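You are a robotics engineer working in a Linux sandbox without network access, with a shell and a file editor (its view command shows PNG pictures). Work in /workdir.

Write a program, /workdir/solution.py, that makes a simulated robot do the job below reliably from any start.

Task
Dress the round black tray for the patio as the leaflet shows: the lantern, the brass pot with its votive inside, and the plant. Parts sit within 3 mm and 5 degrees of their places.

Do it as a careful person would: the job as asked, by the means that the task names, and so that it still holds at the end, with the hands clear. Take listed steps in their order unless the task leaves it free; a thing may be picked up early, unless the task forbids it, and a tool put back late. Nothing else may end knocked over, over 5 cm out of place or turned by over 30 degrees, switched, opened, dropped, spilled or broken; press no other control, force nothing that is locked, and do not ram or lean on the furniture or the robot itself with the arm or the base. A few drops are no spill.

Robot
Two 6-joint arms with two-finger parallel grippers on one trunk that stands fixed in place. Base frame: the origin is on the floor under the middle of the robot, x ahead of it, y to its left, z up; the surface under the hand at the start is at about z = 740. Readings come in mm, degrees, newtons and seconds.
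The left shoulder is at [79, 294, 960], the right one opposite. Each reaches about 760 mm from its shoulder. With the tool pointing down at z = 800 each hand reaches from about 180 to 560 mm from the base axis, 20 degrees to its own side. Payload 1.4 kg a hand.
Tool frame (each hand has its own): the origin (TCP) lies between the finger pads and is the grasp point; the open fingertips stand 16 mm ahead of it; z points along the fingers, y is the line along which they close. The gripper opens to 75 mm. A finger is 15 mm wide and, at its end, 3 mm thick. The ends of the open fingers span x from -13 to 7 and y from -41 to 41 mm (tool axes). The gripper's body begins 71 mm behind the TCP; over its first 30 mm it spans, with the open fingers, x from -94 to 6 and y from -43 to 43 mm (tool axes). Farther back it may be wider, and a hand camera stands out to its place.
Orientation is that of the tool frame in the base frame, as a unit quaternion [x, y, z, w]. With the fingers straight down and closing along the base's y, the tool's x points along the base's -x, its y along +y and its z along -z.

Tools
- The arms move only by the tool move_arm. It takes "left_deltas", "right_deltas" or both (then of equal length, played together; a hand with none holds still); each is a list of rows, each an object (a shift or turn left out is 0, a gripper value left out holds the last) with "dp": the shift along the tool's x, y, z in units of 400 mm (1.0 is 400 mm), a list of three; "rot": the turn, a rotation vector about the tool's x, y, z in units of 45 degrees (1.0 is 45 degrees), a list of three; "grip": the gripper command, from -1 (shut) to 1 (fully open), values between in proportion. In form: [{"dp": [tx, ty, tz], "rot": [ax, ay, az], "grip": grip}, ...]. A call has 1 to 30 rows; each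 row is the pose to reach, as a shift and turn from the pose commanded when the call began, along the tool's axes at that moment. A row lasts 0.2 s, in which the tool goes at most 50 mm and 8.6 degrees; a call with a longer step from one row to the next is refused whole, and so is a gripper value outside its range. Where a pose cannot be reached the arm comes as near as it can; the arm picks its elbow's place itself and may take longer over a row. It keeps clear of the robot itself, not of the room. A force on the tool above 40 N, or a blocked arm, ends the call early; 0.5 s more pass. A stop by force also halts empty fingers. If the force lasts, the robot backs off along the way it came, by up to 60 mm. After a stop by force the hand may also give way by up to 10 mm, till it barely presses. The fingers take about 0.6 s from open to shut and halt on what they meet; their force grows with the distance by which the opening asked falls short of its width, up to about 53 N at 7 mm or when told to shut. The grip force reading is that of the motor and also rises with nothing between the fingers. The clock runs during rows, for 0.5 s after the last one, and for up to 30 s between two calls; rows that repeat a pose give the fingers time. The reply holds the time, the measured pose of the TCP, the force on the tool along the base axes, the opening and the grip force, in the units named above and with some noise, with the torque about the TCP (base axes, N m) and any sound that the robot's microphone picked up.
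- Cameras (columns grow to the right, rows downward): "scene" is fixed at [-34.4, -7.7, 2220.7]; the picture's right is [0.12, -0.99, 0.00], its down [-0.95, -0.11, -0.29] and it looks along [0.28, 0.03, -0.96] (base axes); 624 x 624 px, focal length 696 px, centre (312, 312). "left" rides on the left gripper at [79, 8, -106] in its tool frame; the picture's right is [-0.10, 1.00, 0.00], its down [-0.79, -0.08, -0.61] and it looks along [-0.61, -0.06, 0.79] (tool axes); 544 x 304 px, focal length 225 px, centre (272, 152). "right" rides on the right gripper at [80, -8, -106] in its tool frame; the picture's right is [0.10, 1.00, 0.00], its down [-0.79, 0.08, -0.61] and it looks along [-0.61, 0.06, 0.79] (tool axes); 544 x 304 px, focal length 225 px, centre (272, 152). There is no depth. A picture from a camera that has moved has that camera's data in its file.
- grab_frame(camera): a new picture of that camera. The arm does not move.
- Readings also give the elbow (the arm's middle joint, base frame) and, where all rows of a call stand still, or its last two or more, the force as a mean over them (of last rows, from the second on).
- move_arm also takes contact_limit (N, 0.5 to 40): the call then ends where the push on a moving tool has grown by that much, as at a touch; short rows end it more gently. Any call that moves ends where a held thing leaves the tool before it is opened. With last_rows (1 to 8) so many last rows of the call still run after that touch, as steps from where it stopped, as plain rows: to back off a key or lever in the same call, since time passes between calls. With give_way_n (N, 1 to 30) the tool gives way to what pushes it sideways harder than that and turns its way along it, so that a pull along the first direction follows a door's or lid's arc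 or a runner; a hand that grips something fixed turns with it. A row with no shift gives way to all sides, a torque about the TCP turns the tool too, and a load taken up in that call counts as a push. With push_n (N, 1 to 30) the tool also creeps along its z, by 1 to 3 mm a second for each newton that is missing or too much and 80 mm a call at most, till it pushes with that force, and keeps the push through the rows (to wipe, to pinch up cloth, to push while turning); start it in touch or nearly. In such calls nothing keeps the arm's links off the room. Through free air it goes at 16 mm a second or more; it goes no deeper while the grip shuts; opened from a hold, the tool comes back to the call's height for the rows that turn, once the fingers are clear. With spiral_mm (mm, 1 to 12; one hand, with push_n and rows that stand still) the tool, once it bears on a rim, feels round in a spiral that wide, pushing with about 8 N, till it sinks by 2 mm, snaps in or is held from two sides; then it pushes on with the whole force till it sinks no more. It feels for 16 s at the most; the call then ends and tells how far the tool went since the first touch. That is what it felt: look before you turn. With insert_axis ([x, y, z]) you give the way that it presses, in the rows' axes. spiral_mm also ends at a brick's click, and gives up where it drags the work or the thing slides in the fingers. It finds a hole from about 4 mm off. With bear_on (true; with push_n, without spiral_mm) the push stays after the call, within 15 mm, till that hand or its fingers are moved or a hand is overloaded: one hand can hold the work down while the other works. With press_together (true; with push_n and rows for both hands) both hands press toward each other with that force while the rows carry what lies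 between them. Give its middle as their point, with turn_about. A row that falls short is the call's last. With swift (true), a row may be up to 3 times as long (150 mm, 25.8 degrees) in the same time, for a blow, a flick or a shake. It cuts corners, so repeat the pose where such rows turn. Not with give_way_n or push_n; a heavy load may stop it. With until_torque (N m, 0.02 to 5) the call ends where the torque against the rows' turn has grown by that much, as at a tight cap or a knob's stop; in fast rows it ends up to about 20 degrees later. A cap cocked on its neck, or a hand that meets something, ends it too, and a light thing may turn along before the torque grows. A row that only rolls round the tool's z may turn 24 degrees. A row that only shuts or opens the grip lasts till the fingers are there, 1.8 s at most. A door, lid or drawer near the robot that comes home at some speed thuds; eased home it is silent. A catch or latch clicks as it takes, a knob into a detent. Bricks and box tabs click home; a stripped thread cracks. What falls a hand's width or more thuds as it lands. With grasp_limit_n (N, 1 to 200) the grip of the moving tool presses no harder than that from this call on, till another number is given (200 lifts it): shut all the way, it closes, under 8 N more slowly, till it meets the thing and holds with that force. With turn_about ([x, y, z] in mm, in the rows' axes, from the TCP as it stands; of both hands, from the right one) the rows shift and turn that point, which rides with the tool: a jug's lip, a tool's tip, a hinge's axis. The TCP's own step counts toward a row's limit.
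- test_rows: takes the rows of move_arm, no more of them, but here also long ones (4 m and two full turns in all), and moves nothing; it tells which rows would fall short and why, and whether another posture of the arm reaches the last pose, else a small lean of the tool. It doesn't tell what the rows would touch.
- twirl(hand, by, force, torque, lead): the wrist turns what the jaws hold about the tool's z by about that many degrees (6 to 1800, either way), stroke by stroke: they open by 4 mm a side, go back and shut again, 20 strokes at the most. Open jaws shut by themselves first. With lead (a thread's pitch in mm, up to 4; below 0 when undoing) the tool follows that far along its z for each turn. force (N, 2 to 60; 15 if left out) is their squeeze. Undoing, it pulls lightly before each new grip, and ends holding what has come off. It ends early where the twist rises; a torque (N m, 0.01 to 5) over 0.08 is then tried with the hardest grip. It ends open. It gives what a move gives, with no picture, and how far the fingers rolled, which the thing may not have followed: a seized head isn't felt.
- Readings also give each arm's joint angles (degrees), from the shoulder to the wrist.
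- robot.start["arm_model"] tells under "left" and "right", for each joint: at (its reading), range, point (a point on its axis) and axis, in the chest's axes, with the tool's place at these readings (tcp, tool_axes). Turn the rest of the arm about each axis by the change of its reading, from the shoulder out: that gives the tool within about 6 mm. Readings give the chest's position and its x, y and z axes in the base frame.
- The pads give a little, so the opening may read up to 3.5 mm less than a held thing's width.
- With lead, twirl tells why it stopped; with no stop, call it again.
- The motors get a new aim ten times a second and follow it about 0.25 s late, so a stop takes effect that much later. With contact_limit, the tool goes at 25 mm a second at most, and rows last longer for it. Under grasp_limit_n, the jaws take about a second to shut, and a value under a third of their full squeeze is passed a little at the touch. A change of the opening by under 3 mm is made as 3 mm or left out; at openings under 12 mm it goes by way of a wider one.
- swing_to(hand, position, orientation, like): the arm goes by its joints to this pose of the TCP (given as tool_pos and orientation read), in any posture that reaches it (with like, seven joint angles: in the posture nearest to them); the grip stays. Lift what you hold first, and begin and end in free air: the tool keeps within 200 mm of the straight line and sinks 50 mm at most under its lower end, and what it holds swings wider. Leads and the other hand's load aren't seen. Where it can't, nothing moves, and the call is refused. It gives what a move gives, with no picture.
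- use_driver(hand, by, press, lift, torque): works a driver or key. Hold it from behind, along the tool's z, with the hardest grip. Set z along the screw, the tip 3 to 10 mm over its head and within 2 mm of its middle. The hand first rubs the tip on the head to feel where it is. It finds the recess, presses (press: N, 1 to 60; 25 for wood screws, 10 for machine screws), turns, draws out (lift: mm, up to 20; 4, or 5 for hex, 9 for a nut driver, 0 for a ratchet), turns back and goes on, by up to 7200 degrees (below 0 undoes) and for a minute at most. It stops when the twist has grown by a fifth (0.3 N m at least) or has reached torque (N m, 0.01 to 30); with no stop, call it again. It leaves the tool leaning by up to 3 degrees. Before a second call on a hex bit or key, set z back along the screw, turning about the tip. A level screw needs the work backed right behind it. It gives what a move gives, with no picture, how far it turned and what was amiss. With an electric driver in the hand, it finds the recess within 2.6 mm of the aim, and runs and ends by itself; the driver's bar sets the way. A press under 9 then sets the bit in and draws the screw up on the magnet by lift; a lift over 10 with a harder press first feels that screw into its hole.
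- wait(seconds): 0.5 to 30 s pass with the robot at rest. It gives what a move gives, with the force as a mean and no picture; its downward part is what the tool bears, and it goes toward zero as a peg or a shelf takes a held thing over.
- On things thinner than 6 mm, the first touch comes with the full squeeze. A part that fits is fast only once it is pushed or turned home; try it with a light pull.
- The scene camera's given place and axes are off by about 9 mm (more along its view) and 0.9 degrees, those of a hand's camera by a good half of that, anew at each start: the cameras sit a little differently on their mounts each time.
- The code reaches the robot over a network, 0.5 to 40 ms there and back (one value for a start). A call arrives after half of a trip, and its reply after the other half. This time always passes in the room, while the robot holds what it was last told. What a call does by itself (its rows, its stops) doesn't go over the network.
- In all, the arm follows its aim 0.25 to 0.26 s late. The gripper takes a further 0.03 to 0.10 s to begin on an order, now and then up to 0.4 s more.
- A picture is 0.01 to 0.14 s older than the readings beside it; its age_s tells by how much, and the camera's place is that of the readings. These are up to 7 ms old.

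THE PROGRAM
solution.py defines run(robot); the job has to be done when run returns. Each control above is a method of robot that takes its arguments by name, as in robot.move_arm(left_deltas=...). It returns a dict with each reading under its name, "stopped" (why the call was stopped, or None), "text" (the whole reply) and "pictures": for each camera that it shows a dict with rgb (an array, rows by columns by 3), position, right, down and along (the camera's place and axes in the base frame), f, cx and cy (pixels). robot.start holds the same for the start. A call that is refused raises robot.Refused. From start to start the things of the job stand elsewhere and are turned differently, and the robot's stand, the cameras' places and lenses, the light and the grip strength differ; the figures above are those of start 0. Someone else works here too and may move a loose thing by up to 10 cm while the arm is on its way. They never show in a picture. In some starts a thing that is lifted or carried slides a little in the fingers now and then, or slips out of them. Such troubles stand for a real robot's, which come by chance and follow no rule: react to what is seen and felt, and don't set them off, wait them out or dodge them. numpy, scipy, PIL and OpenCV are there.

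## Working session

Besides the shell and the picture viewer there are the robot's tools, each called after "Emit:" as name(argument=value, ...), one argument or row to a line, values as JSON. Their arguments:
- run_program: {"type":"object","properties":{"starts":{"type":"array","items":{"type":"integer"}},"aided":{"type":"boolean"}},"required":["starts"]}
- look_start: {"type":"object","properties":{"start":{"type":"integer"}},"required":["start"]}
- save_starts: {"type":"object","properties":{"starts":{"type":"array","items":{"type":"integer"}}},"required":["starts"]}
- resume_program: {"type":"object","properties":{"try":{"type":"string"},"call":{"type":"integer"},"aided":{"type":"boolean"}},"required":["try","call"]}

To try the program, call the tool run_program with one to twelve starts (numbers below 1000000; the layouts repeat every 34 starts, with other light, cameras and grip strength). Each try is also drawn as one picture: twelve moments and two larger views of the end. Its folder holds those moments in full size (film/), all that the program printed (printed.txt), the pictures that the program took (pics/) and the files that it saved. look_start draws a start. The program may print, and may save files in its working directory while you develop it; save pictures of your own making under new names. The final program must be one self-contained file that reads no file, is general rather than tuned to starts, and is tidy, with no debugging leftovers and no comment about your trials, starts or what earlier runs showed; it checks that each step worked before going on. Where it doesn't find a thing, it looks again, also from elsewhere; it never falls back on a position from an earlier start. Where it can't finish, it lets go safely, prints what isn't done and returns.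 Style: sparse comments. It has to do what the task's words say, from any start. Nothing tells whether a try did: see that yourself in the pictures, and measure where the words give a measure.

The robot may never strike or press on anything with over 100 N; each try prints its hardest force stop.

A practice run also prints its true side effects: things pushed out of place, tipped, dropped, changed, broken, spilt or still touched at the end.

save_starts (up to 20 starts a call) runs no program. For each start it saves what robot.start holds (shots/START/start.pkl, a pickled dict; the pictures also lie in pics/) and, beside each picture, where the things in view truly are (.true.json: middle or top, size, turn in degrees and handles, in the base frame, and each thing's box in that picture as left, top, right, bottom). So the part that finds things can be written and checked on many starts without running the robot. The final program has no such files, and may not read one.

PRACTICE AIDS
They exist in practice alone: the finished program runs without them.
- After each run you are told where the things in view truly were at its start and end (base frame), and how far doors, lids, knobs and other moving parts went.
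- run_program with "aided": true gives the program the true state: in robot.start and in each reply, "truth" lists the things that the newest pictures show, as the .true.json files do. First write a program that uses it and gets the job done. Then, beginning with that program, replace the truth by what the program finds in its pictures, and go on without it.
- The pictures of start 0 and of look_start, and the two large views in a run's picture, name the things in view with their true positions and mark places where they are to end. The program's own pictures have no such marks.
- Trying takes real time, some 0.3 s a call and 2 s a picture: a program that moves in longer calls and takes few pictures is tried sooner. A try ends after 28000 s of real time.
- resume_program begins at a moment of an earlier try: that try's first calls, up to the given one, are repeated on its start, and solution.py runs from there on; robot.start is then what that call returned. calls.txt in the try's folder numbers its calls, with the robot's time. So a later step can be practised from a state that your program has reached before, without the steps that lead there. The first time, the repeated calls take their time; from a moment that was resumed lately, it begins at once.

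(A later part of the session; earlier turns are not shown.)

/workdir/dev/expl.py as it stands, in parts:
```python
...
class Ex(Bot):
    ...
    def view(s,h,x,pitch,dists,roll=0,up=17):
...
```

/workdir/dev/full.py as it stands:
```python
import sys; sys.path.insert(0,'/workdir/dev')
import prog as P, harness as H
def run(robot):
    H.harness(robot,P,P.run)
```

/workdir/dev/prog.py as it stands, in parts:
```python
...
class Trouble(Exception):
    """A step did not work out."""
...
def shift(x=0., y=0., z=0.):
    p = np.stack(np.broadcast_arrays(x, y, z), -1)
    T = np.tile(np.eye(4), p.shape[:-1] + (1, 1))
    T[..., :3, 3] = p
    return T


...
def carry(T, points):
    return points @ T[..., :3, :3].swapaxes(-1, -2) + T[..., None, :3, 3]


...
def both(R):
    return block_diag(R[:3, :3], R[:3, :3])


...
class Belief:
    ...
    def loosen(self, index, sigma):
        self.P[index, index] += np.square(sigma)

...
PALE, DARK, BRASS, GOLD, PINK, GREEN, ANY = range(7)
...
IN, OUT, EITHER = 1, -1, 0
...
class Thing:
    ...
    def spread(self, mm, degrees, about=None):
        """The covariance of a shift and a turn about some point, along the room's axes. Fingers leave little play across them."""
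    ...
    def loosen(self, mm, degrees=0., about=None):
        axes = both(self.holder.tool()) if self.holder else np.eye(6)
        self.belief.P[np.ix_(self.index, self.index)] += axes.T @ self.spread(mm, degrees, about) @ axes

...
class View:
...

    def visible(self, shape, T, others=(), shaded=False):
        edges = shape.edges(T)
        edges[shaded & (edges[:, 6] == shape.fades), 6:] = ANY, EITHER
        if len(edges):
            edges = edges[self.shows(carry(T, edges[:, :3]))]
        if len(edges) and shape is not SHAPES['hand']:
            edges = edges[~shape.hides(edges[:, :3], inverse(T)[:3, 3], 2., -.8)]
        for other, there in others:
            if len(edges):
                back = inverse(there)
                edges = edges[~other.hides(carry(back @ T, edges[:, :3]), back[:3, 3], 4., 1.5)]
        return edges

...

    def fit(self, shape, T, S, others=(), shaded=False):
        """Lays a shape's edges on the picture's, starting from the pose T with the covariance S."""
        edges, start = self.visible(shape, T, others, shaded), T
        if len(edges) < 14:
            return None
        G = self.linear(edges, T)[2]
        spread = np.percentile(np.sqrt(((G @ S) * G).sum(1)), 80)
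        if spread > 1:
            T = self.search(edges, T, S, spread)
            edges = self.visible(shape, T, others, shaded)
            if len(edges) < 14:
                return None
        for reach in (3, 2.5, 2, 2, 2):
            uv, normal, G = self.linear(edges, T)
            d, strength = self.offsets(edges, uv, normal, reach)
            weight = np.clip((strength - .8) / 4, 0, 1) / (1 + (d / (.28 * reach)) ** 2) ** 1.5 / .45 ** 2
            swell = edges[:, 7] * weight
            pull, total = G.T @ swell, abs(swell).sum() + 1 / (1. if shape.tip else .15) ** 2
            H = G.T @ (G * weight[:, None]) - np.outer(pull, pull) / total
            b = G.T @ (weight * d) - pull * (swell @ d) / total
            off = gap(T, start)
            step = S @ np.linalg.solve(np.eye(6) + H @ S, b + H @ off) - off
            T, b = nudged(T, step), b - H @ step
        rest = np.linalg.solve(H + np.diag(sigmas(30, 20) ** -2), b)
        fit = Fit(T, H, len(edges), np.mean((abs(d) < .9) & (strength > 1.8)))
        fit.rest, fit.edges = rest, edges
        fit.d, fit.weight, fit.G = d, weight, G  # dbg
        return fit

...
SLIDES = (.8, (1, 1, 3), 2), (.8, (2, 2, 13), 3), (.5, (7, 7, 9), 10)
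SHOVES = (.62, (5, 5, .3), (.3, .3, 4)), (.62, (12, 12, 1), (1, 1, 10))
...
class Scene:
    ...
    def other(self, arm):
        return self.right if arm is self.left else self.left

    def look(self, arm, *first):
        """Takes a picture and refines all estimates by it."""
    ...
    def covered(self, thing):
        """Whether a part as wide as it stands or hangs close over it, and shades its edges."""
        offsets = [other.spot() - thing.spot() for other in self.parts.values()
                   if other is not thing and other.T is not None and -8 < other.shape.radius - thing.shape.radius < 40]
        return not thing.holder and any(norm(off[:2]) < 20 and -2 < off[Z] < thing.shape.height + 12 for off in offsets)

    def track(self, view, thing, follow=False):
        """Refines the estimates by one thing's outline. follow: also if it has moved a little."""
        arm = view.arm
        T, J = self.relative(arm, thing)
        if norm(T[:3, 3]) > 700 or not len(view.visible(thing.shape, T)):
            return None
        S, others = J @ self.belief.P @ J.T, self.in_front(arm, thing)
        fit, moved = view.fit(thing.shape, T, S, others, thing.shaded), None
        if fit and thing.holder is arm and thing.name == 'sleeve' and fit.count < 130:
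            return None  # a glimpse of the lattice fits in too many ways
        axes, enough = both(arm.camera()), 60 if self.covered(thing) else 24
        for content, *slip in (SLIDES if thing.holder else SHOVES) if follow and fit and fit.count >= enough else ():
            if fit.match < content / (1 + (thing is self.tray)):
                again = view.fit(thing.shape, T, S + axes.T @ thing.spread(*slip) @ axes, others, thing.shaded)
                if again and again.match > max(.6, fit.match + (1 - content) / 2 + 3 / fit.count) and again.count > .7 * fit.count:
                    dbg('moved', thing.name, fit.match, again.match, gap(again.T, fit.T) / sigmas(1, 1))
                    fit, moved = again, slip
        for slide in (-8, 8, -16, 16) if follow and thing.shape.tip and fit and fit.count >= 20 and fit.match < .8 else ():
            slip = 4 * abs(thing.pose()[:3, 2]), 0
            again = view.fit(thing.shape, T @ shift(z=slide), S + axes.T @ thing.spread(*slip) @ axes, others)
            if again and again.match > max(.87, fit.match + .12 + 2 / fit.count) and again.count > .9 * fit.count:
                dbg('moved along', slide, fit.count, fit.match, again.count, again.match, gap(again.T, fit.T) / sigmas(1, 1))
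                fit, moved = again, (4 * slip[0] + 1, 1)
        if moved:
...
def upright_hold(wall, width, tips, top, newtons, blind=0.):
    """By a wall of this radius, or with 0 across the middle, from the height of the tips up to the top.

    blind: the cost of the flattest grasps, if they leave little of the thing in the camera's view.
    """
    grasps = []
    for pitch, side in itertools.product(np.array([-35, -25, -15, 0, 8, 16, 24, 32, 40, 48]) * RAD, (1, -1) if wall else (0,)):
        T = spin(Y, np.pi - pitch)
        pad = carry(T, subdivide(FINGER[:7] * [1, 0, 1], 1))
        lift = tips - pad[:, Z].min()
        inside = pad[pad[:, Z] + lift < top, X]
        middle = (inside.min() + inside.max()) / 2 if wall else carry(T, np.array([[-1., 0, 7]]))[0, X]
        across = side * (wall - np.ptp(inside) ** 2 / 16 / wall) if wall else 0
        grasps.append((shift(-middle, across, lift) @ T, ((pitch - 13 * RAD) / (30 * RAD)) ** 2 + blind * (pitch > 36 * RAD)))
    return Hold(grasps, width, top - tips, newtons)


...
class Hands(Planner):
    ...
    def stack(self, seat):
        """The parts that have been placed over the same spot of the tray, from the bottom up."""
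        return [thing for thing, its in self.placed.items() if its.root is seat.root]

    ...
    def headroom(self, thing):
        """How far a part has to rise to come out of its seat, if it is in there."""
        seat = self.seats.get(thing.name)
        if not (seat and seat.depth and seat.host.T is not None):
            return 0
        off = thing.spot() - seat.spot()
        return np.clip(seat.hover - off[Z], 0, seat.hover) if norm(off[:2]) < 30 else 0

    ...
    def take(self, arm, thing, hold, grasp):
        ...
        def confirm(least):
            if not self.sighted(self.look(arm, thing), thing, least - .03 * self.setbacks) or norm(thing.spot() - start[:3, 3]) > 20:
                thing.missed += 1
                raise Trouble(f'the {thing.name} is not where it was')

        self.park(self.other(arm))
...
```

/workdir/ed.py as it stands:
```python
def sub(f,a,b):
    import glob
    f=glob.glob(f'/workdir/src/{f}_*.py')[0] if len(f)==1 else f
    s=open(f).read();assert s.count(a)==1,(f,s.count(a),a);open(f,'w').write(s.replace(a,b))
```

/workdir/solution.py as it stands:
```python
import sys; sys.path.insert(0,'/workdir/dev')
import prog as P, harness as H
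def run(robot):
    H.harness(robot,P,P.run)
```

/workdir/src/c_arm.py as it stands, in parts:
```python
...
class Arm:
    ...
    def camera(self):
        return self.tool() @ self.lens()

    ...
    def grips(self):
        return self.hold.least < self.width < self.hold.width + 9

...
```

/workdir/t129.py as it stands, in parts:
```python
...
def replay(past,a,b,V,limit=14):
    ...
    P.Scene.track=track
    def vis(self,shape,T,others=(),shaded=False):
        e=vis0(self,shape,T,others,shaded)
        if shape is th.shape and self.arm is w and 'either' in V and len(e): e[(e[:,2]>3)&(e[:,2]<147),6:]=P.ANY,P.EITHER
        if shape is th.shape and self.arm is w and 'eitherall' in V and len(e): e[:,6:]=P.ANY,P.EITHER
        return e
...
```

```bash
cd /workdir && cat > /tmp/e.py <<'EOF'
from ed import sub
sub('d', '''    def visible(self, shape, T, others=(), shaded=False):
        edges = shape.edges(T)
        edges[shaded & (edges[:, 6] == shape.fades), 6:] = ANY, EITHER
''', '''    def visible(self, shape, T, others=(), faded=None):
        """The edges that show. Those of the faded tint count with any contrast."""
        edges = shape.edges(T)
        edges[edges[:, 6] == faded, 6:] = ANY, EITHER
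''')
sub('d', '''    def fit(self, shape, T, S, others=(), shaded=False):''', '''    def fit(self, shape, T, S, others=(), faded=None):''')
sub('d', '''edges, start = self.visible(shape, T, others, shaded), T''', '''edges, start = self.visible(shape, T, others, faded), T''')
sub('d', '''            edges = self.visible(shape, T, others, shaded)
''', '''            edges = self.visible(shape, T, others, faded)
''')
sub('e', '''        fit, moved = view.fit(thing.shape, T, S, others, thing.shaded), None
        if fit and thing.holder is arm and thing.name == 'sleeve' and fit.count < 130:
            return None  # a glimpse of the lattice fits in too many ways
        axes, enough = both(arm.camera()), 60 if self.covered(thing) else 24
        for content, *slip in (SLIDES if thing.holder else SHOVES) if follow and fit and fit.count >= enough else ():
            if fit.match < content / (1 + (thing is self.tray)):
                again = view.fit(thing.shape, T, S + axes.T @ thing.spread(*slip) @ axes, others, thing.shaded)
                if again and again.match > max(.6, fit.match + (1 - content) / 2 + 3 / fit.count) and again.count > .7 * fit.count:
''', '''        faded, lattice = thing.shape.fades if thing.shaded else None, thing.name == 'sleeve'
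        if lattice and thing.holder is self.other(arm):
            faded, follow = PALE, False  # from the side, any of its rows may pass for its foot
        fit, moved = view.fit(thing.shape, T, S, others, faded), None
        if lattice and thing.holder is arm and fit and fit.count < 130:
            return None  # a glimpse of it fits in too many ways
        axes = both(arm.camera())
        for content, *slip in (SLIDES if thing.holder else SHOVES) if follow and fit and fit.count >= 24 else ():
            if fit.match < content / (1 + (thing is self.tray)):
                again = view.fit(thing.shape, T, S + axes.T @ thing.spread(*slip) @ axes, others, faded)
                sure = .85 if fit.count < 60 and self.covered(thing) else .6
                if again and again.match > max(sure, fit.match + (1 - content) / 2 + 3 / fit.count) and again.count > .7 * fit.count:
''')
sub('g', '''        middle = (inside.min() + inside.max()) / 2 if wall else carry(T, np.array([[-1., 0, 7]]))[0, X]
        across = side * (wall - np.ptp(inside) ** 2 / 16 / wall) if wall else 0
        grasps.append((shift(-middle, across, lift) @ T,''', '''        middle = (inside.min() + inside.max()) / 2 + .37 * (top - tips) * max(pitch, 0) if wall else carry(T, np.array([[-1., 0, 7]]))[0, X]
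        grasps.append((shift(-middle, side * wall, lift) @ T,''')
sub('g', '''        self.look(arm, thing)
        if not arm.grips():
            raise Trouble(f'the {thing.name} is not in the fingers')
''', '''        for below in self.stack(self.seats[thing.name]) if self.headroom(thing) else ():
            below.loosen((1.5, 1.5, 0))
        self.look(arm, thing)
        if not arm.grips():
            raise Trouble(f'the {thing.name} is not in the fingers')
''')
EOF
python /tmp/e.py; grep -n "shaded" src/*.py | cut -c1-150; python build.py dev; sed -i 's/def vis(self,shape,T,others=(),shaded=False)/def vis(self,shape,T,others=(),shaded=None)/' t129.py; time OMP_NUM_THREADS=1 python t129.py creep+own creep 2>&1 | tail -25
```

```text
src/d_vision.py:15:        self.missed, self.shaded = 0, False
src/d_vision.py:22:        self.T, self.holder, self.missed, self.shaded = T, None, 0, False
src/e_scene.py:115:        faded, lattice = thing.shape.fades if thing.shaded else None, thing.name == 'sleeve'
src/g_hands.py:193:        thing.shaded = True
344 343  0.6  0.8 0.95 |  1.4  1.6 0.94
349 219  1.1  1.2 0.96 |  1.1  1.2 0.96
350 264  1.2  2.0 0.80 |  1.2  2.0 0.80
350 299  1.2  0.9 0.77 |  1.2  0.9 0.77
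350 496  0.7  2.1 0.95 |  0.7  2.1 0.95
350 659  0.6  1.5 0.83 |  0.6  1.5 0.83
350 867  0.5  1.7 0.82 |  0.5  1.7 0.82
351 260  0.8  0.5 0.88 |  1.2  1.4 0.88
354 253  0.7  0.6 0.91 |  0.8  1.8 0.91
356 240  0.4  0.5 0.94 |  0.6  1.2 0.97
363 244  0.7  0.4 0.80 |  0.7  0.9 0.83
363 599  0.7  1.2 0.77 |  0.7  1.2 0.77
367 302  0.9  0.5 0.78 |  1.5  1.7 0.80
371 293  0.6  0.7 0.91 |  0.7  1.0 0.91
372 222  1.0  0.4 0.85 |  0.8  1.0 0.85
[['creep', 'own'], ['creep']]
mean     0.8  1.0 0.86 |  0.9  1.4 0.87
median   0.7  0.8 0.85 |  0.8  1.4 0.85
real	0m33.062s
user	1m0.395s
sys	0m1.572s
```

```bash
cd /workdir; ls; ls src tmp | head -80; wc src/*
```

```text
acc.py
build.py
dev
e1.py
e2.py
e3.py
ed.py
lg.sh
mem.sh
pics
rp.py
runs
shots
solution.py
src
start0
t1.py
t10.py
t100.py
t101.py
t102.py
t103.py
t104.py
t105.py
t106.py
t107.py
t108.py
t109.py
t11.py
t110.py
t111.py
t112.py
t113.py
t114.py
t115.py
t116.py
t117.py
t118.py
t119.py
t12.py
t120.py
t121.py
t122.py
t123.py
t124.py
t125.py
t126.py
t127.py
t128.py
t129.py
t13.py
t130.py
t14.py
t15.py
t16.py
t17.py
t18.py
t19.py
t2.py
t20.py
t21.py
t22.py
t23.py
t24.py
t25.py
t26.py
t27.py
t3.py
t30.py
t31.py
t32.py
t4.py
t40.py
t41.py
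t42.py
t43.py
t44.py
t45.py
t46.py
t47.py
t48.py
t5.py
t50.py
t51.py
t52.py
t53.py
t54.py
t55.py
t56.py
t57.py
t58.py
t6.py
t60.py
t61.py
t62.py
t63.py
t64.py
t65.py
t66.py
t67.py
t68.py
t69.py
t7.py
t70.py
t71.py
t72.py
t73.py
t74.py
t75.py
t76.py
t77.py
t78.py
t79.py
t8.py
t80.py
t81.py
t82.py
t83.py
t84.py
t85.py
t86.py
t87.py
t88.py
t89.py
t9.py
t90.py
t91.py
t92.py
t93.py
t94.py
t95.py
t96.py
t97.py
t98.py
t99.py
tab.py
tmp
tools_m.py
v000.jpg
src:
a_geom.py
b_shapes.py
c_arm.py
d_vision.py
e_scene.py
f_plan.py
g_hands.py
h_sprigs.py
i_job.py

tmp:
a.txt
b.txt
base_025_start112.pkl
base_025_start113.pkl
e.py
edit_034.py
fr.pkl
gauge.pkl
job250.pkl
job275.pkl
job292.pkl
job318.pkl
job355.pkl
job378.pkl
job414.pkl
job430.pkl
layouts.pkl
log.pkl
log.txt
m.png
m1.png
mem.txt
o1
o1.txt
o2
o2.txt
o3.txt
o4.txt
panel.pkl
sheet.png
short_log.pkl
shove.pkl
solution_032.py
src_018
src_021
src_023
src_025
src_026
src_027
src_028
src_031
src_032
src_034
src_035
src_before_control
src_pre031
state_019_start14.pkl
state_019_start21.pkl
state_019_start23.pkl
state_019_start3.pkl
state_019_start33.pkl
state_019_start4.pkl
state_019_start5.pkl
state_019_start6.pkl
state_019_start8.pkl
t77a.txt
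views_land.pkl
   203    998   6701 src/a_geom.py
   189   1606  11290 src/b_shapes.py
   236   1603  12489 src/c_arm.py
   239   1545  11950 src/d_vision.py
   371   2731  21813 src/e_scene.py
   191   1393  10543 src/f_plan.py
   424   2944  23371 src/g_hands.py
   124    617   5505 src/h_sprigs.py
   390   2013  18698 src/i_job.py
  2367  15450 122360 total
```

```bash
cd /workdir; cat src/h_sprigs.py
```

```text
# ---------------------------------------------------------------- sprigs

FINGERTIP = np.array([-4.5, 0, 16])


class Gardener(Hands):
    """Sprigs are planted with a slanted grip on their leaves, while the other hand watches."""

    def holes(self):
        """The planter's holes as seats, the farthest first."""
        seats = [Seat(self.planter, hole - [0, 0, SPRIG_DEPTH], SPRIG_DEPTH, SPRIG_DEPTH + 22) for hole in HOLES]
        return sorted(seats, key=lambda seat: -seat.spot() @ [2, 1, 0])

    def lookouts(self, arm, tool, mouth):
        """Readings for the other arm to watch a hole from, from two sides if there is room."""
        watcher, now = self.other(arm), arm.q
        probes = mouth + np.array([[0, 0, 2], [0, 0, 14], [0, 0, 30]])
        arm.q = arm.solve(self.aim(arm, tool, mouth + [0, 0, 3]))
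        posts = [list(itertools.islice(self.viewpoints(watcher, probes, 175, 48, bearing * RAD, row=70), 4)) for bearing in (60, 200, 135)]
        arm.q = now
        return [some for some in posts if some]

    def plant(self, arm, seat):
        """Sets the held sprig into a hole. It is let go only once it has gone well in."""
        sprig, watcher = arm.held, self.other(arm)
        for tool in self.approaches(arm, seat):
            if posts := self.lookouts(arm, tool, seat.spot() + [0, 0, SPRIG_DEPTH]):
                break
        else:
            raise Trouble('the hole cannot be watched')

        def move(height, aside=0.):
            above = sprig.spot()[Z] - seat.spot()[Z] - SPRIG_DEPTH
            touching = min(height, above) < 2
            if touching and height > max(above, 0):
                arm.glide(shift(z=height + 2 - above) @ arm.tool(), touching=True)
            arm.glide(self.aim(arm, tool, seat.spot() + aside + [0, 0, SPRIG_DEPTH + height]), touching=height < 2)
            if touching:
                self.planter.loosen((.2, .2, 0), (0, 0, .2))
            self.check_load(arm, .15, .7 + touching, self.planter, eye=watcher)
            beside, above = seat.miss(sprig)
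            return beside, above - SPRIG_DEPTH

        def enters(depth):
            beside, above = move(-depth)
            return beside < 2.5 and above < 4 - depth

        def take_bearings(mm, degrees):
            self.check_load(arm, mm, degrees, self.planter)
            seen = 0
            for some in posts:
                try:
                    self.go_to_any(watcher, some)
                except Trouble:
                    continue
                self.check_load(arm, 0, 0, self.planter, eye=watcher)
                seat.miss(sprig)  # dbg
                seen += 1
            if not seen:
                raise Trouble('the hole cannot be watched')
            posts.reverse()

        aside = 7 * unit((seat.spot() - self.planter.spot()) * [1, 1, 0])
        self.go(arm, arm.solve(self.aim(arm, tool, seat.spot() + aside + [0, 0, SPRIG_DEPTH + 32])))
        take_bearings(1, 3)
        move(16, aside)
        for attempt in range(6):
            if attempt > 1:
                move(24)
                take_bearings(1.5, 4)
            move(10)
            for more in (0, .2, .4, .6):
                if move(6)[0] < 1 + more:
                    break
            if enters(9) and enters(21):
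                break
        else:
            raise Trouble('the sprig does not go into its hole')
        self.leave_upright(arm, seat, self.aim(arm, tool, seat.spot()))
        view = self.look(watcher, self.planter, sprig)
        self.park(watcher)
        return view

    def leave_upright(self, arm, seat, tool):
        """A sprig may tip to any side in its hole. So it is let go leaning toward the hand, and then nudged upright."""
        sprig, ahead, drift = arm.held, unit(tool[:3, 2] * [1, 1, 0]), np.zeros(3)

        def fork(depth):
            """The tool pose in which the half-shut fingertips are this deep in the leaves of an upright sprig."""
            return pose(tool[:3, :3], seat.spot() + [0, 0, 108] + (depth - 16) * ahead) @ shift(*-FINGERTIP)

        pivot = seat.spot() + [0, 0, SPRIG_DEPTH / 2]
        with contextlib.suppress(Trouble):
            arm.glide(pose(turn(3.3 * RAD * np.cross(ahead, UP)), pivot) @ shift(*-pivot - [0, 0, .5]) @ tool, touching=True)
        sprig.hand_to(None)
        dbg('release', 50)
        arm.grip(arm.hold.width + 13)
        arm.hold = None
        self.socket(sprig, seat.spot())
        arm.glide(fork(-14), 4.)
        arm.grip(32)
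        self.look(arm, self.planter)
        for depth in -3.5, .2, .2, .2:
            arm.glide(shift(*-drift) @ fork(depth))
            self.look(arm, self.planter)
            off = gap(arm.tool() @ shift(*FINGERTIP), fork(depth) @ shift(*FINGERTIP))[:3]
            dbg('nudge', depth, off @ np.c_[ahead, np.cross(UP, ahead), UP] + [depth, 0, 0])
            if depth + off @ ahead > -.7:
                break
            drift += .6 * np.clip(off, -2.5, 2.5)
        arm.glide(arm.tool() @ shift(z=-25), 4.)

    def shows_planted(self, sprig, views):
        """Whether a sprig shows in its hole: in these pictures, or else in closer ones."""
        if any(self.leafy(view, sprig) for view in views):
            return True
        self.park(self.left)
        for slant in 5, 25, 40:
            self.view_from(self.right, sprig.spot() + [0, 0, LEAVES], 210, slant, through=self.sprigs)
            if self.leafy(self.look(self.right, self.planter), sprig):
                return True
        return False
```

```bash
cd /workdir; cat src/i_job.py
```

```text
# ---------------------------------------------------------------- the job

FLOOR = 5.
PLAN = (7.7, -84.7), (-76.7, 35.8), (69.9, 48.3)  # the leaflet's plant, pot and lantern, from the tray's middle
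SWEEP = (660, 110, 30), (630, 380, 25), (440, 440, 5), (430, 240, 5), (270, 360, 0)
SPRIG_SWEEP = (340, -380, 38), (200, -490, 20), (120, -270, 15), (-20, -400, 5), (-90, -520, 0)
SEARCH_ORDER = 'leaflet', 'planter', 'sleeve', 'pot', 'lantern base', 'lantern lid', 'pot lid', 'candle', 'votive', 'block'


class Job(Gardener):
    """The leaflet's steps, each checked and tried again if it went wrong."""

    def __init__(self, robot):
        super().__init__(robot)
        tray, pot, base, sleeve = (self.parts[name] for name in ('tray', 'pot', 'lantern base', 'sleeve'))
        self.redos_left = 4
        right, front, back = (Seat(tray, (x, y, FLOOR)) for x, y in PLAN)
        self.seats = {'planter': right, 'pot': front, 'lantern base': back,
                      'votive': Seat(pot, (0, 0, 5), 7.5, 57, front), 'candle': Seat(base, (0, 0, 7), 20.5, 0, back),
                      'sleeve': Seat(base, (0, 0, 7), 8.5, 90, back),
                      'pot lid': Seat(pot, (0, 0, 54.7), 7, 0, front), 'lantern lid': Seat(sleeve, (0, 0, 142.7), 7, 0, back)}

    def survey(self, arm, spots, distance=400, lowest=None, bearing=None):
        """Pictures of spots of the table, leaving out those that the camera cannot get to."""
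        views = []
        for x, y, slant in spots:
            try:
                self.view_from(arm, np.array([x, y, TABLE]), distance, slant, row=78, bearing=bearing,
                               lowest=lowest or (940 if x < 500 else 990), through=self.known())
                views.append(self.look(arm))
            except Trouble as trouble:
                dbg('skipped view', x, y, trouble)
        return views

    def sweep(self, arm, jitter=0.):
        """Pictures of an arm's side of the table."""
        self.park(self.other(arm))
        spots = np.array(SWEEP) * [1, arm.side, 1] + [0, 40, 0]
        return self.survey(arm, spots + self.random.normal(size=spots.shape) * [jitter, jitter, 0], 400 - jitter)

    def calibrate(self, arm):
        """Looks at the tray from several sides."""
        self.park(self.other(arm))
        views = []
        for slant, twist in (20, 0), (10, 55), (28, -50), (5, -20), (35, 20), (15, 80):
            spot = np.array([400, 45 + 40 * arm.side, TABLE]) if self.tray.T is None else self.tray.spot()
            self.view_from(arm, spot, 370, slant, twist=twist * arm.side * RAD, row=95, lowest=975, through=self.known())
            views.append(self.look(arm, *[self.tray] * (self.tray.T is not None)))
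            if self.tray.T is None:
                self.find(self.tray, views[-1:])
            if sum(self.sighted(view, self.tray) for view in views) == 3:
                self.learn_wood(views)
                return views
        self.tray.T = None
        raise Trouble('the tray was not found')

    def explore(self):
        views = []
        for arm in self.arms:
            views += self.calibrate(arm)[:1] + self.sweep(arm)
        for more in (True, True, False):
            for name in SEARCH_ORDER:
                if self.parts[name].T is None:
                    self.find(self.parts[name], views)
            if all(part.T is not None for part in self.parts.values()) or not more:
                break
            views = self.sweep(self.right, 40) + self.sweep(self.left, 40)
        if self.leaflet.T is None:
            raise Trouble('the leaflet was not found')
        self.spot_sprigs()

    def loose_sprigs(self):
        return [sprig for sprig in self.sprigs if sprig not in self.placed]

    def spot_sprigs(self):
        """Finds the loose sprigs anew, also behind the leaflet and, after setbacks, on the tray."""
        arm, jitter = self.right, 12 * min(self.setbacks, 4)
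        for either in self.arms:
            self.rise(either)
        self.park(self.left)
        views = []
        for spot, slant, distance, bearing in ((100, -200), 50, 300, -100), ((70, -230), 35, 260, -135):
            x, y = (self.leaflet.T @ [*spot, 0, 1])[:2] + self.random.normal(size=2) * jitter / 2
            views += self.survey(arm, [(x, y, slant)], distance + 20, 900, bearing * RAD)
        spots = np.array(SPRIG_SWEEP + ((0, -60, 15), (-60, -200, 10)) * (self.setbacks > 1), float)
        spots[:, :2] += self.tray.spot()[:2] + self.random.normal(size=(len(spots), 2)) * jitter
        views += self.survey(arm, spots, 335, 920)
        if self.block.T is None or self.block.missed > 1:
            self.find(self.block, views)
        self.find_sprigs(views, self.loose_sprigs())

    def nearest_arm(self, spot):
        return min(self.arms, key=lambda arm: norm((arm.shoulder - spot) * [0, 1, 0] + [0, 30, 0]))

    def rise(self, arm):
        """Lifts a hand straight up, above all that may stand where it is not expected."""
        height = TABLE + 200 - arm.tool()[Z, 3]
        if height > 0:
            self.go(arm, self.raised(arm, arm.q, height))

    def end_views(self, thing):
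        """Pictures of a lying part from above and from both its ends, which tell its top from its bottom."""
        x, y, _ = thing.middle()
        arm, heading = self.nearest_arm(thing.spot()), np.arctan2(thing.T[Y, Z], thing.T[X, Z])
        self.park(self.other(arm))
        return [view for slant, end in ((45, 0), (45, np.pi), (10, 0))
                for view in self.survey(arm, [(x, y, slant)], 170 + thing.shape.height, TABLE + 60, heading + end)]

    def search(self, thing):
        """Looks for a lost part: around where it last was, then over the whole table."""
        last, thing.T = None if thing.T is None else thing.spot(), None
        seat = self.seats.get(thing.name)

        def spotted(views, near=None):
            if seat and seat.depth and seat.host in self.placed and self.find(thing, views, seat.spot()[Z] + 2, seat.spot(), 30, lean=3):
                return True
            levels = (TABLE, near), (TABLE + FLOOR, self.tray.spot())
            if any(self.find(thing, views, *level) for level in levels):
                return True
            for z, around in levels if thing.shape.on_side is not None else ():
                if self.find(thing, views, z, around, lying=True):
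                    middle = thing.middle()
                    return self.find(thing, self.end_views(thing) + views[-2:], z, middle, lying=True)
            return len(views) > 4 and self.find(thing, views, TABLE + 9, near, lean=8)

        for arm in self.arms:
            self.rise(arm)
        if last is not None:
            arm, views = self.nearest_arm(last), []
            self.park(self.other(arm))
            for dx, dy in (0, 0), (70, 70), (-70, -70), (70, -70), (-70, 70):
                views += self.survey(arm, [(last[X] + dx, last[Y] + dy, 5)], 330, 940)
                if len(views) > 1 and spotted(views, last):
                    return
        views = []
        for arm in self.arms:
            views += self.sweep(arm, 30) + self.survey(arm, [(*self.tray.spot()[:2], 10)])
        if not spotted(views):
            raise Trouble(f'the {thing.name} was not found')

    def inspect(self, thing, distance=210, times=None):
        """Looks at a thing from close by, and finds a part again if it has gone."""
        is_sprig = thing in self.sprigs
        wanted = times or 1 + is_sprig
        for slant in 15, 32, 5, 40, 22:
            if thing.T is None or thing.missed > 1:
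                if is_sprig:
                    break
                self.search(thing)
            spot = thing.middle() + UP * thing.shape.height / 2 * thing.T[Z, Z] * (not is_sprig)
            arm = self.nearest_arm(spot)
            self.park(self.other(arm))
            self.view_from(arm, spot, distance, slant, through=[thing, *self.sprigs])
            missed = thing.missed
            if self.sighted(self.look(arm, thing), thing):
                thing.missed, wanted = 0, wanted - 1
            else:
                thing.missed = max(thing.missed, missed + 1)
            if not wanted:
                return
        raise Trouble(f'the {thing.name} cannot be made out')

    def put_aside(self, thing, avoid):
        self.inspect(thing)
        _, arm, grasp = self.choose(thing, None, self.arms)
        if not arm:
            raise Trouble(f'the {thing.name} is out of reach')
        self.take(arm, thing, HOLDS[thing.name], grasp)
        self.put_down(arm, avoid)

    def stand_up(self, thing):
        """Sets a part that has fallen over upright, after turning it on the table if need be."""
        for _ in range(3):
            if thing.tilt() < 45 * RAD:
                return
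            (_, hold, grasp), arm = min(((self.rearrangement(arm, thing), arm) for arm in self.arms), key=lambda option: option[0][0])
            dbg('stand up', thing.name, arm.name, _, hold and np.arccos(-grasp[2, 2]) / RAD)
            if not hold:
                self.make_room(thing, lambda: any(self.rearrangement(arm, thing)[1] for arm in self.arms))
            else:
                self.take(arm, thing, hold, grasp)
                self.put_down(arm)
            self.inspect(thing)
        raise Trouble(f'the {thing.name} lies on its side')

    def make_room(self, thing, works):
        """Moves a neighbour without which taking a thing works, or else the thing itself, to a free place."""
        loose = [other for other in self.known() if other.name in self.seats and other not in self.placed]
        for other in sorted(loose, key=lambda other: norm(other.spot() - thing.spot()) or np.inf):
            if other is not thing:
                T, other.T = other.T, None
                helps, other.T = norm(T[:3, 3] - thing.spot()) < 300 and works(), T
            if (other is thing or helps) and self.choose(other, None, self.arms)[1]:
                return self.put_aside(other, thing)
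        raise Trouble(f'the {thing.name} is out of reach')

    def sits(self, arm, thing, seat):
        """Whether a part that has been let go shows in its place."""
        self.rest(thing, seat.host, seat.spot, 1. if seat.depth else 100.)
        views = [self.look(arm, seat.host, thing)]
        for slant in (0, 20):
            self.view_from(arm, thing.spot() + [0, 0, thing.shape.height], 300 - 50 * bool(seat.depth), slant, row=85, through=self.known())
            views.append(self.look(arm, seat.host, thing))
            if self.sighted(views[-1], thing):
                break
        seat.miss(thing)  # dbg
        off = thing.spot() - seat.target()
        twist = wrap(np.arctan2(thing.T[Y, X], thing.T[X, X]), np.pi / 2) if thing is self.planter else 0
        return (any(self.sighted(view, thing) for view in views) and norm(off[:2]) < seat.leeway + .3 + .2 * self.setbacks
                and abs(off[Z]) < 2.5 and max(thing.tilt(), abs(twist)) < 2.5 * RAD)

    def fit_part(self, name):
        thing, seat = self.parts[name], self.seats[name]
        if seat.host.missed and not self.covered(seat.host):
            self.inspect(seat.host, 210 + seat.host.shape.radius)
        self.inspect(thing)
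        self.stand_up(thing)
        if not self.choose(thing, seat, self.arms)[1]:
            self.make_room(thing, lambda: self.choose(thing, seat, self.arms)[1])
            self.inspect(thing)
        _, arm, grasp = self.choose(thing, seat, self.arms)
        if not arm:
            raise Trouble(f'the {name} is out of reach')
        self.take(arm, thing, HOLDS[name], grasp)
        try:
            self.lower(arm, seat)
        finally:
            self.park(self.other(arm))
        self.let_go(arm)
        if not self.sits(arm, thing, seat):
            raise Trouble(f'the {name} is not in its place')
        self.placed[thing] = seat
        dbg('placed', name, [(other.name, round(norm((other.spot() - seat.root.spot())[:2]), 1)) for other in self.stack(seat)])

    def strayed(self, thing, limit=2.8):
        """Whether a part that has been placed is no longer where the plan has it."""
        if thing.T is None:
            return True
        off = thing.spot() - self.placed[thing].root.spot()
        return thing not in self.sprigs and (norm(off[:2]) > limit or thing.tilt() > 4 * RAD)

    def undo_strays(self):
        """Frees the first part that has strayed of what stands over it, so that it is set anew."""
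        planted = len(self.loose_sprigs()) < len(self.sprigs)
        for lowest, seat in self.placed.items():
            if lowest in self.sprigs or lowest is self.planter and planted or not self.redos_left:
                continue
            if lowest.missed > 2 and not self.covered(lowest):
                self.persist(self.inspect, lowest, 260)
            if self.strayed(lowest, 2.3 if self.redos_left > 2 else 2.8):
                dbg('UNSTACK', lowest.name)
                self.redos_left -= 1
                stack = self.stack(seat)
                for thing in stack[:stack.index(lowest):-1]:
                    del self.placed[thing]
                    self.persist(self.put_aside, thing, lowest)
                del self.placed[lowest]
                return

    def ready_sprig(self, arm, seat):
        """A sprig that lies well for planting. If none does, one is laid out anew.

        Those that stand in the block come last: pulling at them may jolt others off it.
        """
        for turns_left in (2, 1, 0):
            if any(sprig.T is None or sprig.missed for sprig in self.loose_sprigs()):
                self.spot_sprigs()
            loose = [sprig for sprig in self.loose_sprigs() if sprig.T is not None]
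            if not loose:
                raise Trouble('no more sprigs were found')
            for sprig in filter(seat.holds, loose):
                return sprig
            loose = [sprig for sprig in loose if sprig.tilt() > 8 * RAD or self.setbacks > 3] or loose
            cost, sprig = min(((self.choose(sprig, seat, [arm])[0], sprig) for sprig in loose), key=lambda option: option[0])
            if cost < 15 - 4 * turns_left + self.setbacks or not turns_left:
                break
            better, other = min(((self.rearrangement(arm, sprig)[0], sprig) for sprig in loose), key=lambda option: option[0])
            if not np.isfinite(better) or better > cost + 4:
                break
            self.inspect(other)
            _, hold, grasp = self.rearrangement(arm, other)
            dbg('rearrange', better, hold and hold.width, hold is ASKEW)
            if hold:
                self.take(arm, other, hold, grasp)
                self.lay_down(arm)
                self.inspect(other, times=1)
        return sprig

    def fit_sprig(self, seat):
        arm, views = self.right, []
        sprig = self.ready_sprig(arm, seat)
        if not seat.holds(sprig):
            self.inspect(sprig)
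            grasp = self.choose(sprig, seat, [arm])[2]
            if grasp is None:
                raise Trouble('no sprig is within reach')
            self.take(arm, sprig, HOLDS['sprig'], grasp)
            views.append(self.plant(arm, seat))
        if not (self.shows_planted(sprig, views) and seat.holds(sprig)):
            sprig.missed = 1
            raise Trouble('a sprig is not in its hole')
        self.socket(sprig, seat.spot())
        self.placed[sprig] = seat
        dbg('placed sprig')

    def free_hands(self):
        """Puts down what the hands hold and draws them back."""
        for arm, gently in itertools.product(self.arms, (True, True, False)):
            try:
                if arm.held and arm.grips() and gently:
                    self.put_down(arm)
                elif arm.hold:
                    if arm.held and arm.grips():
                        self.sink(arm)
                    if arm.held:
                        arm.held.missed = 1
                    self.let_go(arm)
            except Trouble as trouble:
                dbg('TROUBLE in recovery', trouble)

    def persist(self, step, *arguments):
        """Tries a step until it has worked."""
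        for self.setbacks in range(8):
            try:
                return step(*arguments)
            except (Trouble, ValueError) as trouble:
                dbg('TROUBLE', repr(trouble), trace=not isinstance(trouble, Trouble))
                last = trouble
                self.free_hands()
        raise last

    def fit_parts(self):
        while to_do := [name for name in self.seats if self.parts[name] not in self.placed]:
            self.persist(self.fit_part, to_do[0])
            self.undo_strays()

    def fit_sprigs(self):
        for sprig in self.loose_sprigs():
            sprig.missed = 1
        for seat in self.holes():
            if all(norm(seat.spot() - taken.spot()) > 20 for taken in self.placed.values()):
                self.persist(self.fit_sprig, seat)

    def review(self):
        """Looks over the finished tray. A sprig that does not show no longer counts as placed."""
        views = []
        for arm in self.arms:
            self.park(self.other(arm))
            self.view_from(arm, self.tray.spot() + [0, 0, 90], 300, 10, row=95, through=self.known())
            views.append(self.look(arm, self.tray, self.parts['lantern lid'], self.parts['pot lid']))
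        for sprig in self.sprigs:
            if sprig in self.placed and not self.shows_planted(sprig, views):
                del self.placed[sprig]
        dbg('review', [(thing.name, round(float(norm((thing.spot() - seat.root.spot())[:2])), 1), thing.missed) for thing, seat in self.placed.items()])

    def left_over(self):
        things = [self.parts[name] for name in self.seats] + self.sprigs
        return [thing.name for thing in things if thing not in self.placed or self.strayed(thing)]

    def dress(self):
        self.persist(self.explore)
        for last_round in False, True:
            self.fit_parts()
            self.fit_sprigs()
            self.persist(self.review)
            if last_round or not self.left_over():
                return
            self.undo_strays()

    def finish(self):
        for arm in self.arms:
            try:
                self.park(arm)
            except Trouble as trouble:
                print(f'Not parked: {trouble}.')
        missing = self.left_over()
        print(f'Not in place: {", ".join(missing)}.' if missing else 'The tray is dressed.')


def run(robot):
    job = Job(robot)
    try:
        job.dress()
    except Exception as trouble:
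        dbg('TROUBLE, the last', repr(trouble), trace=True)
        print(f'Stopped: {trouble}.')
        job.free_hands()
    job.finish()
```

```bash
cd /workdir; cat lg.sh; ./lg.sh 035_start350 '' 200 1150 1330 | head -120
```

```text
#!/bin/bash
# lg.sh run [pattern] [width] [from] [to]
grep -v "^    \[" $(ls -d runs/$1* | head -1)/log.txt | awk -F'[][]' -v a=${4:-0} -v b=${5:-99999} '($2+0>=a && $2+0<=b) || $0 !~ /^\[/' | grep -E "${2:-gripped|placed|TROUBLE|moved|CUT|Error|END|no way|rearr}" | cut -c1-${3:-190}
[1157] placed sprig
[1161] rearrange 2.06 37 False
[1167] TROUBLE Trouble('the sprig is not where it was')
[1188] rearrange 3.16 37 False
[1194] TROUBLE Trouble('the sprig is not where it was')
[1219] rearrange 4.78 37 False
[1225] TROUBLE Trouble('the sprig is not where it was')
[1250] rearrange 6.1 37 False
[1256] TROUBLE Trouble('the sprig is not where it was')
[1281] rearrange 5.28 7 False
[1289] gripped sprig 5.3
[1311] TROUBLE Trouble('the sprig is not where it was')
```

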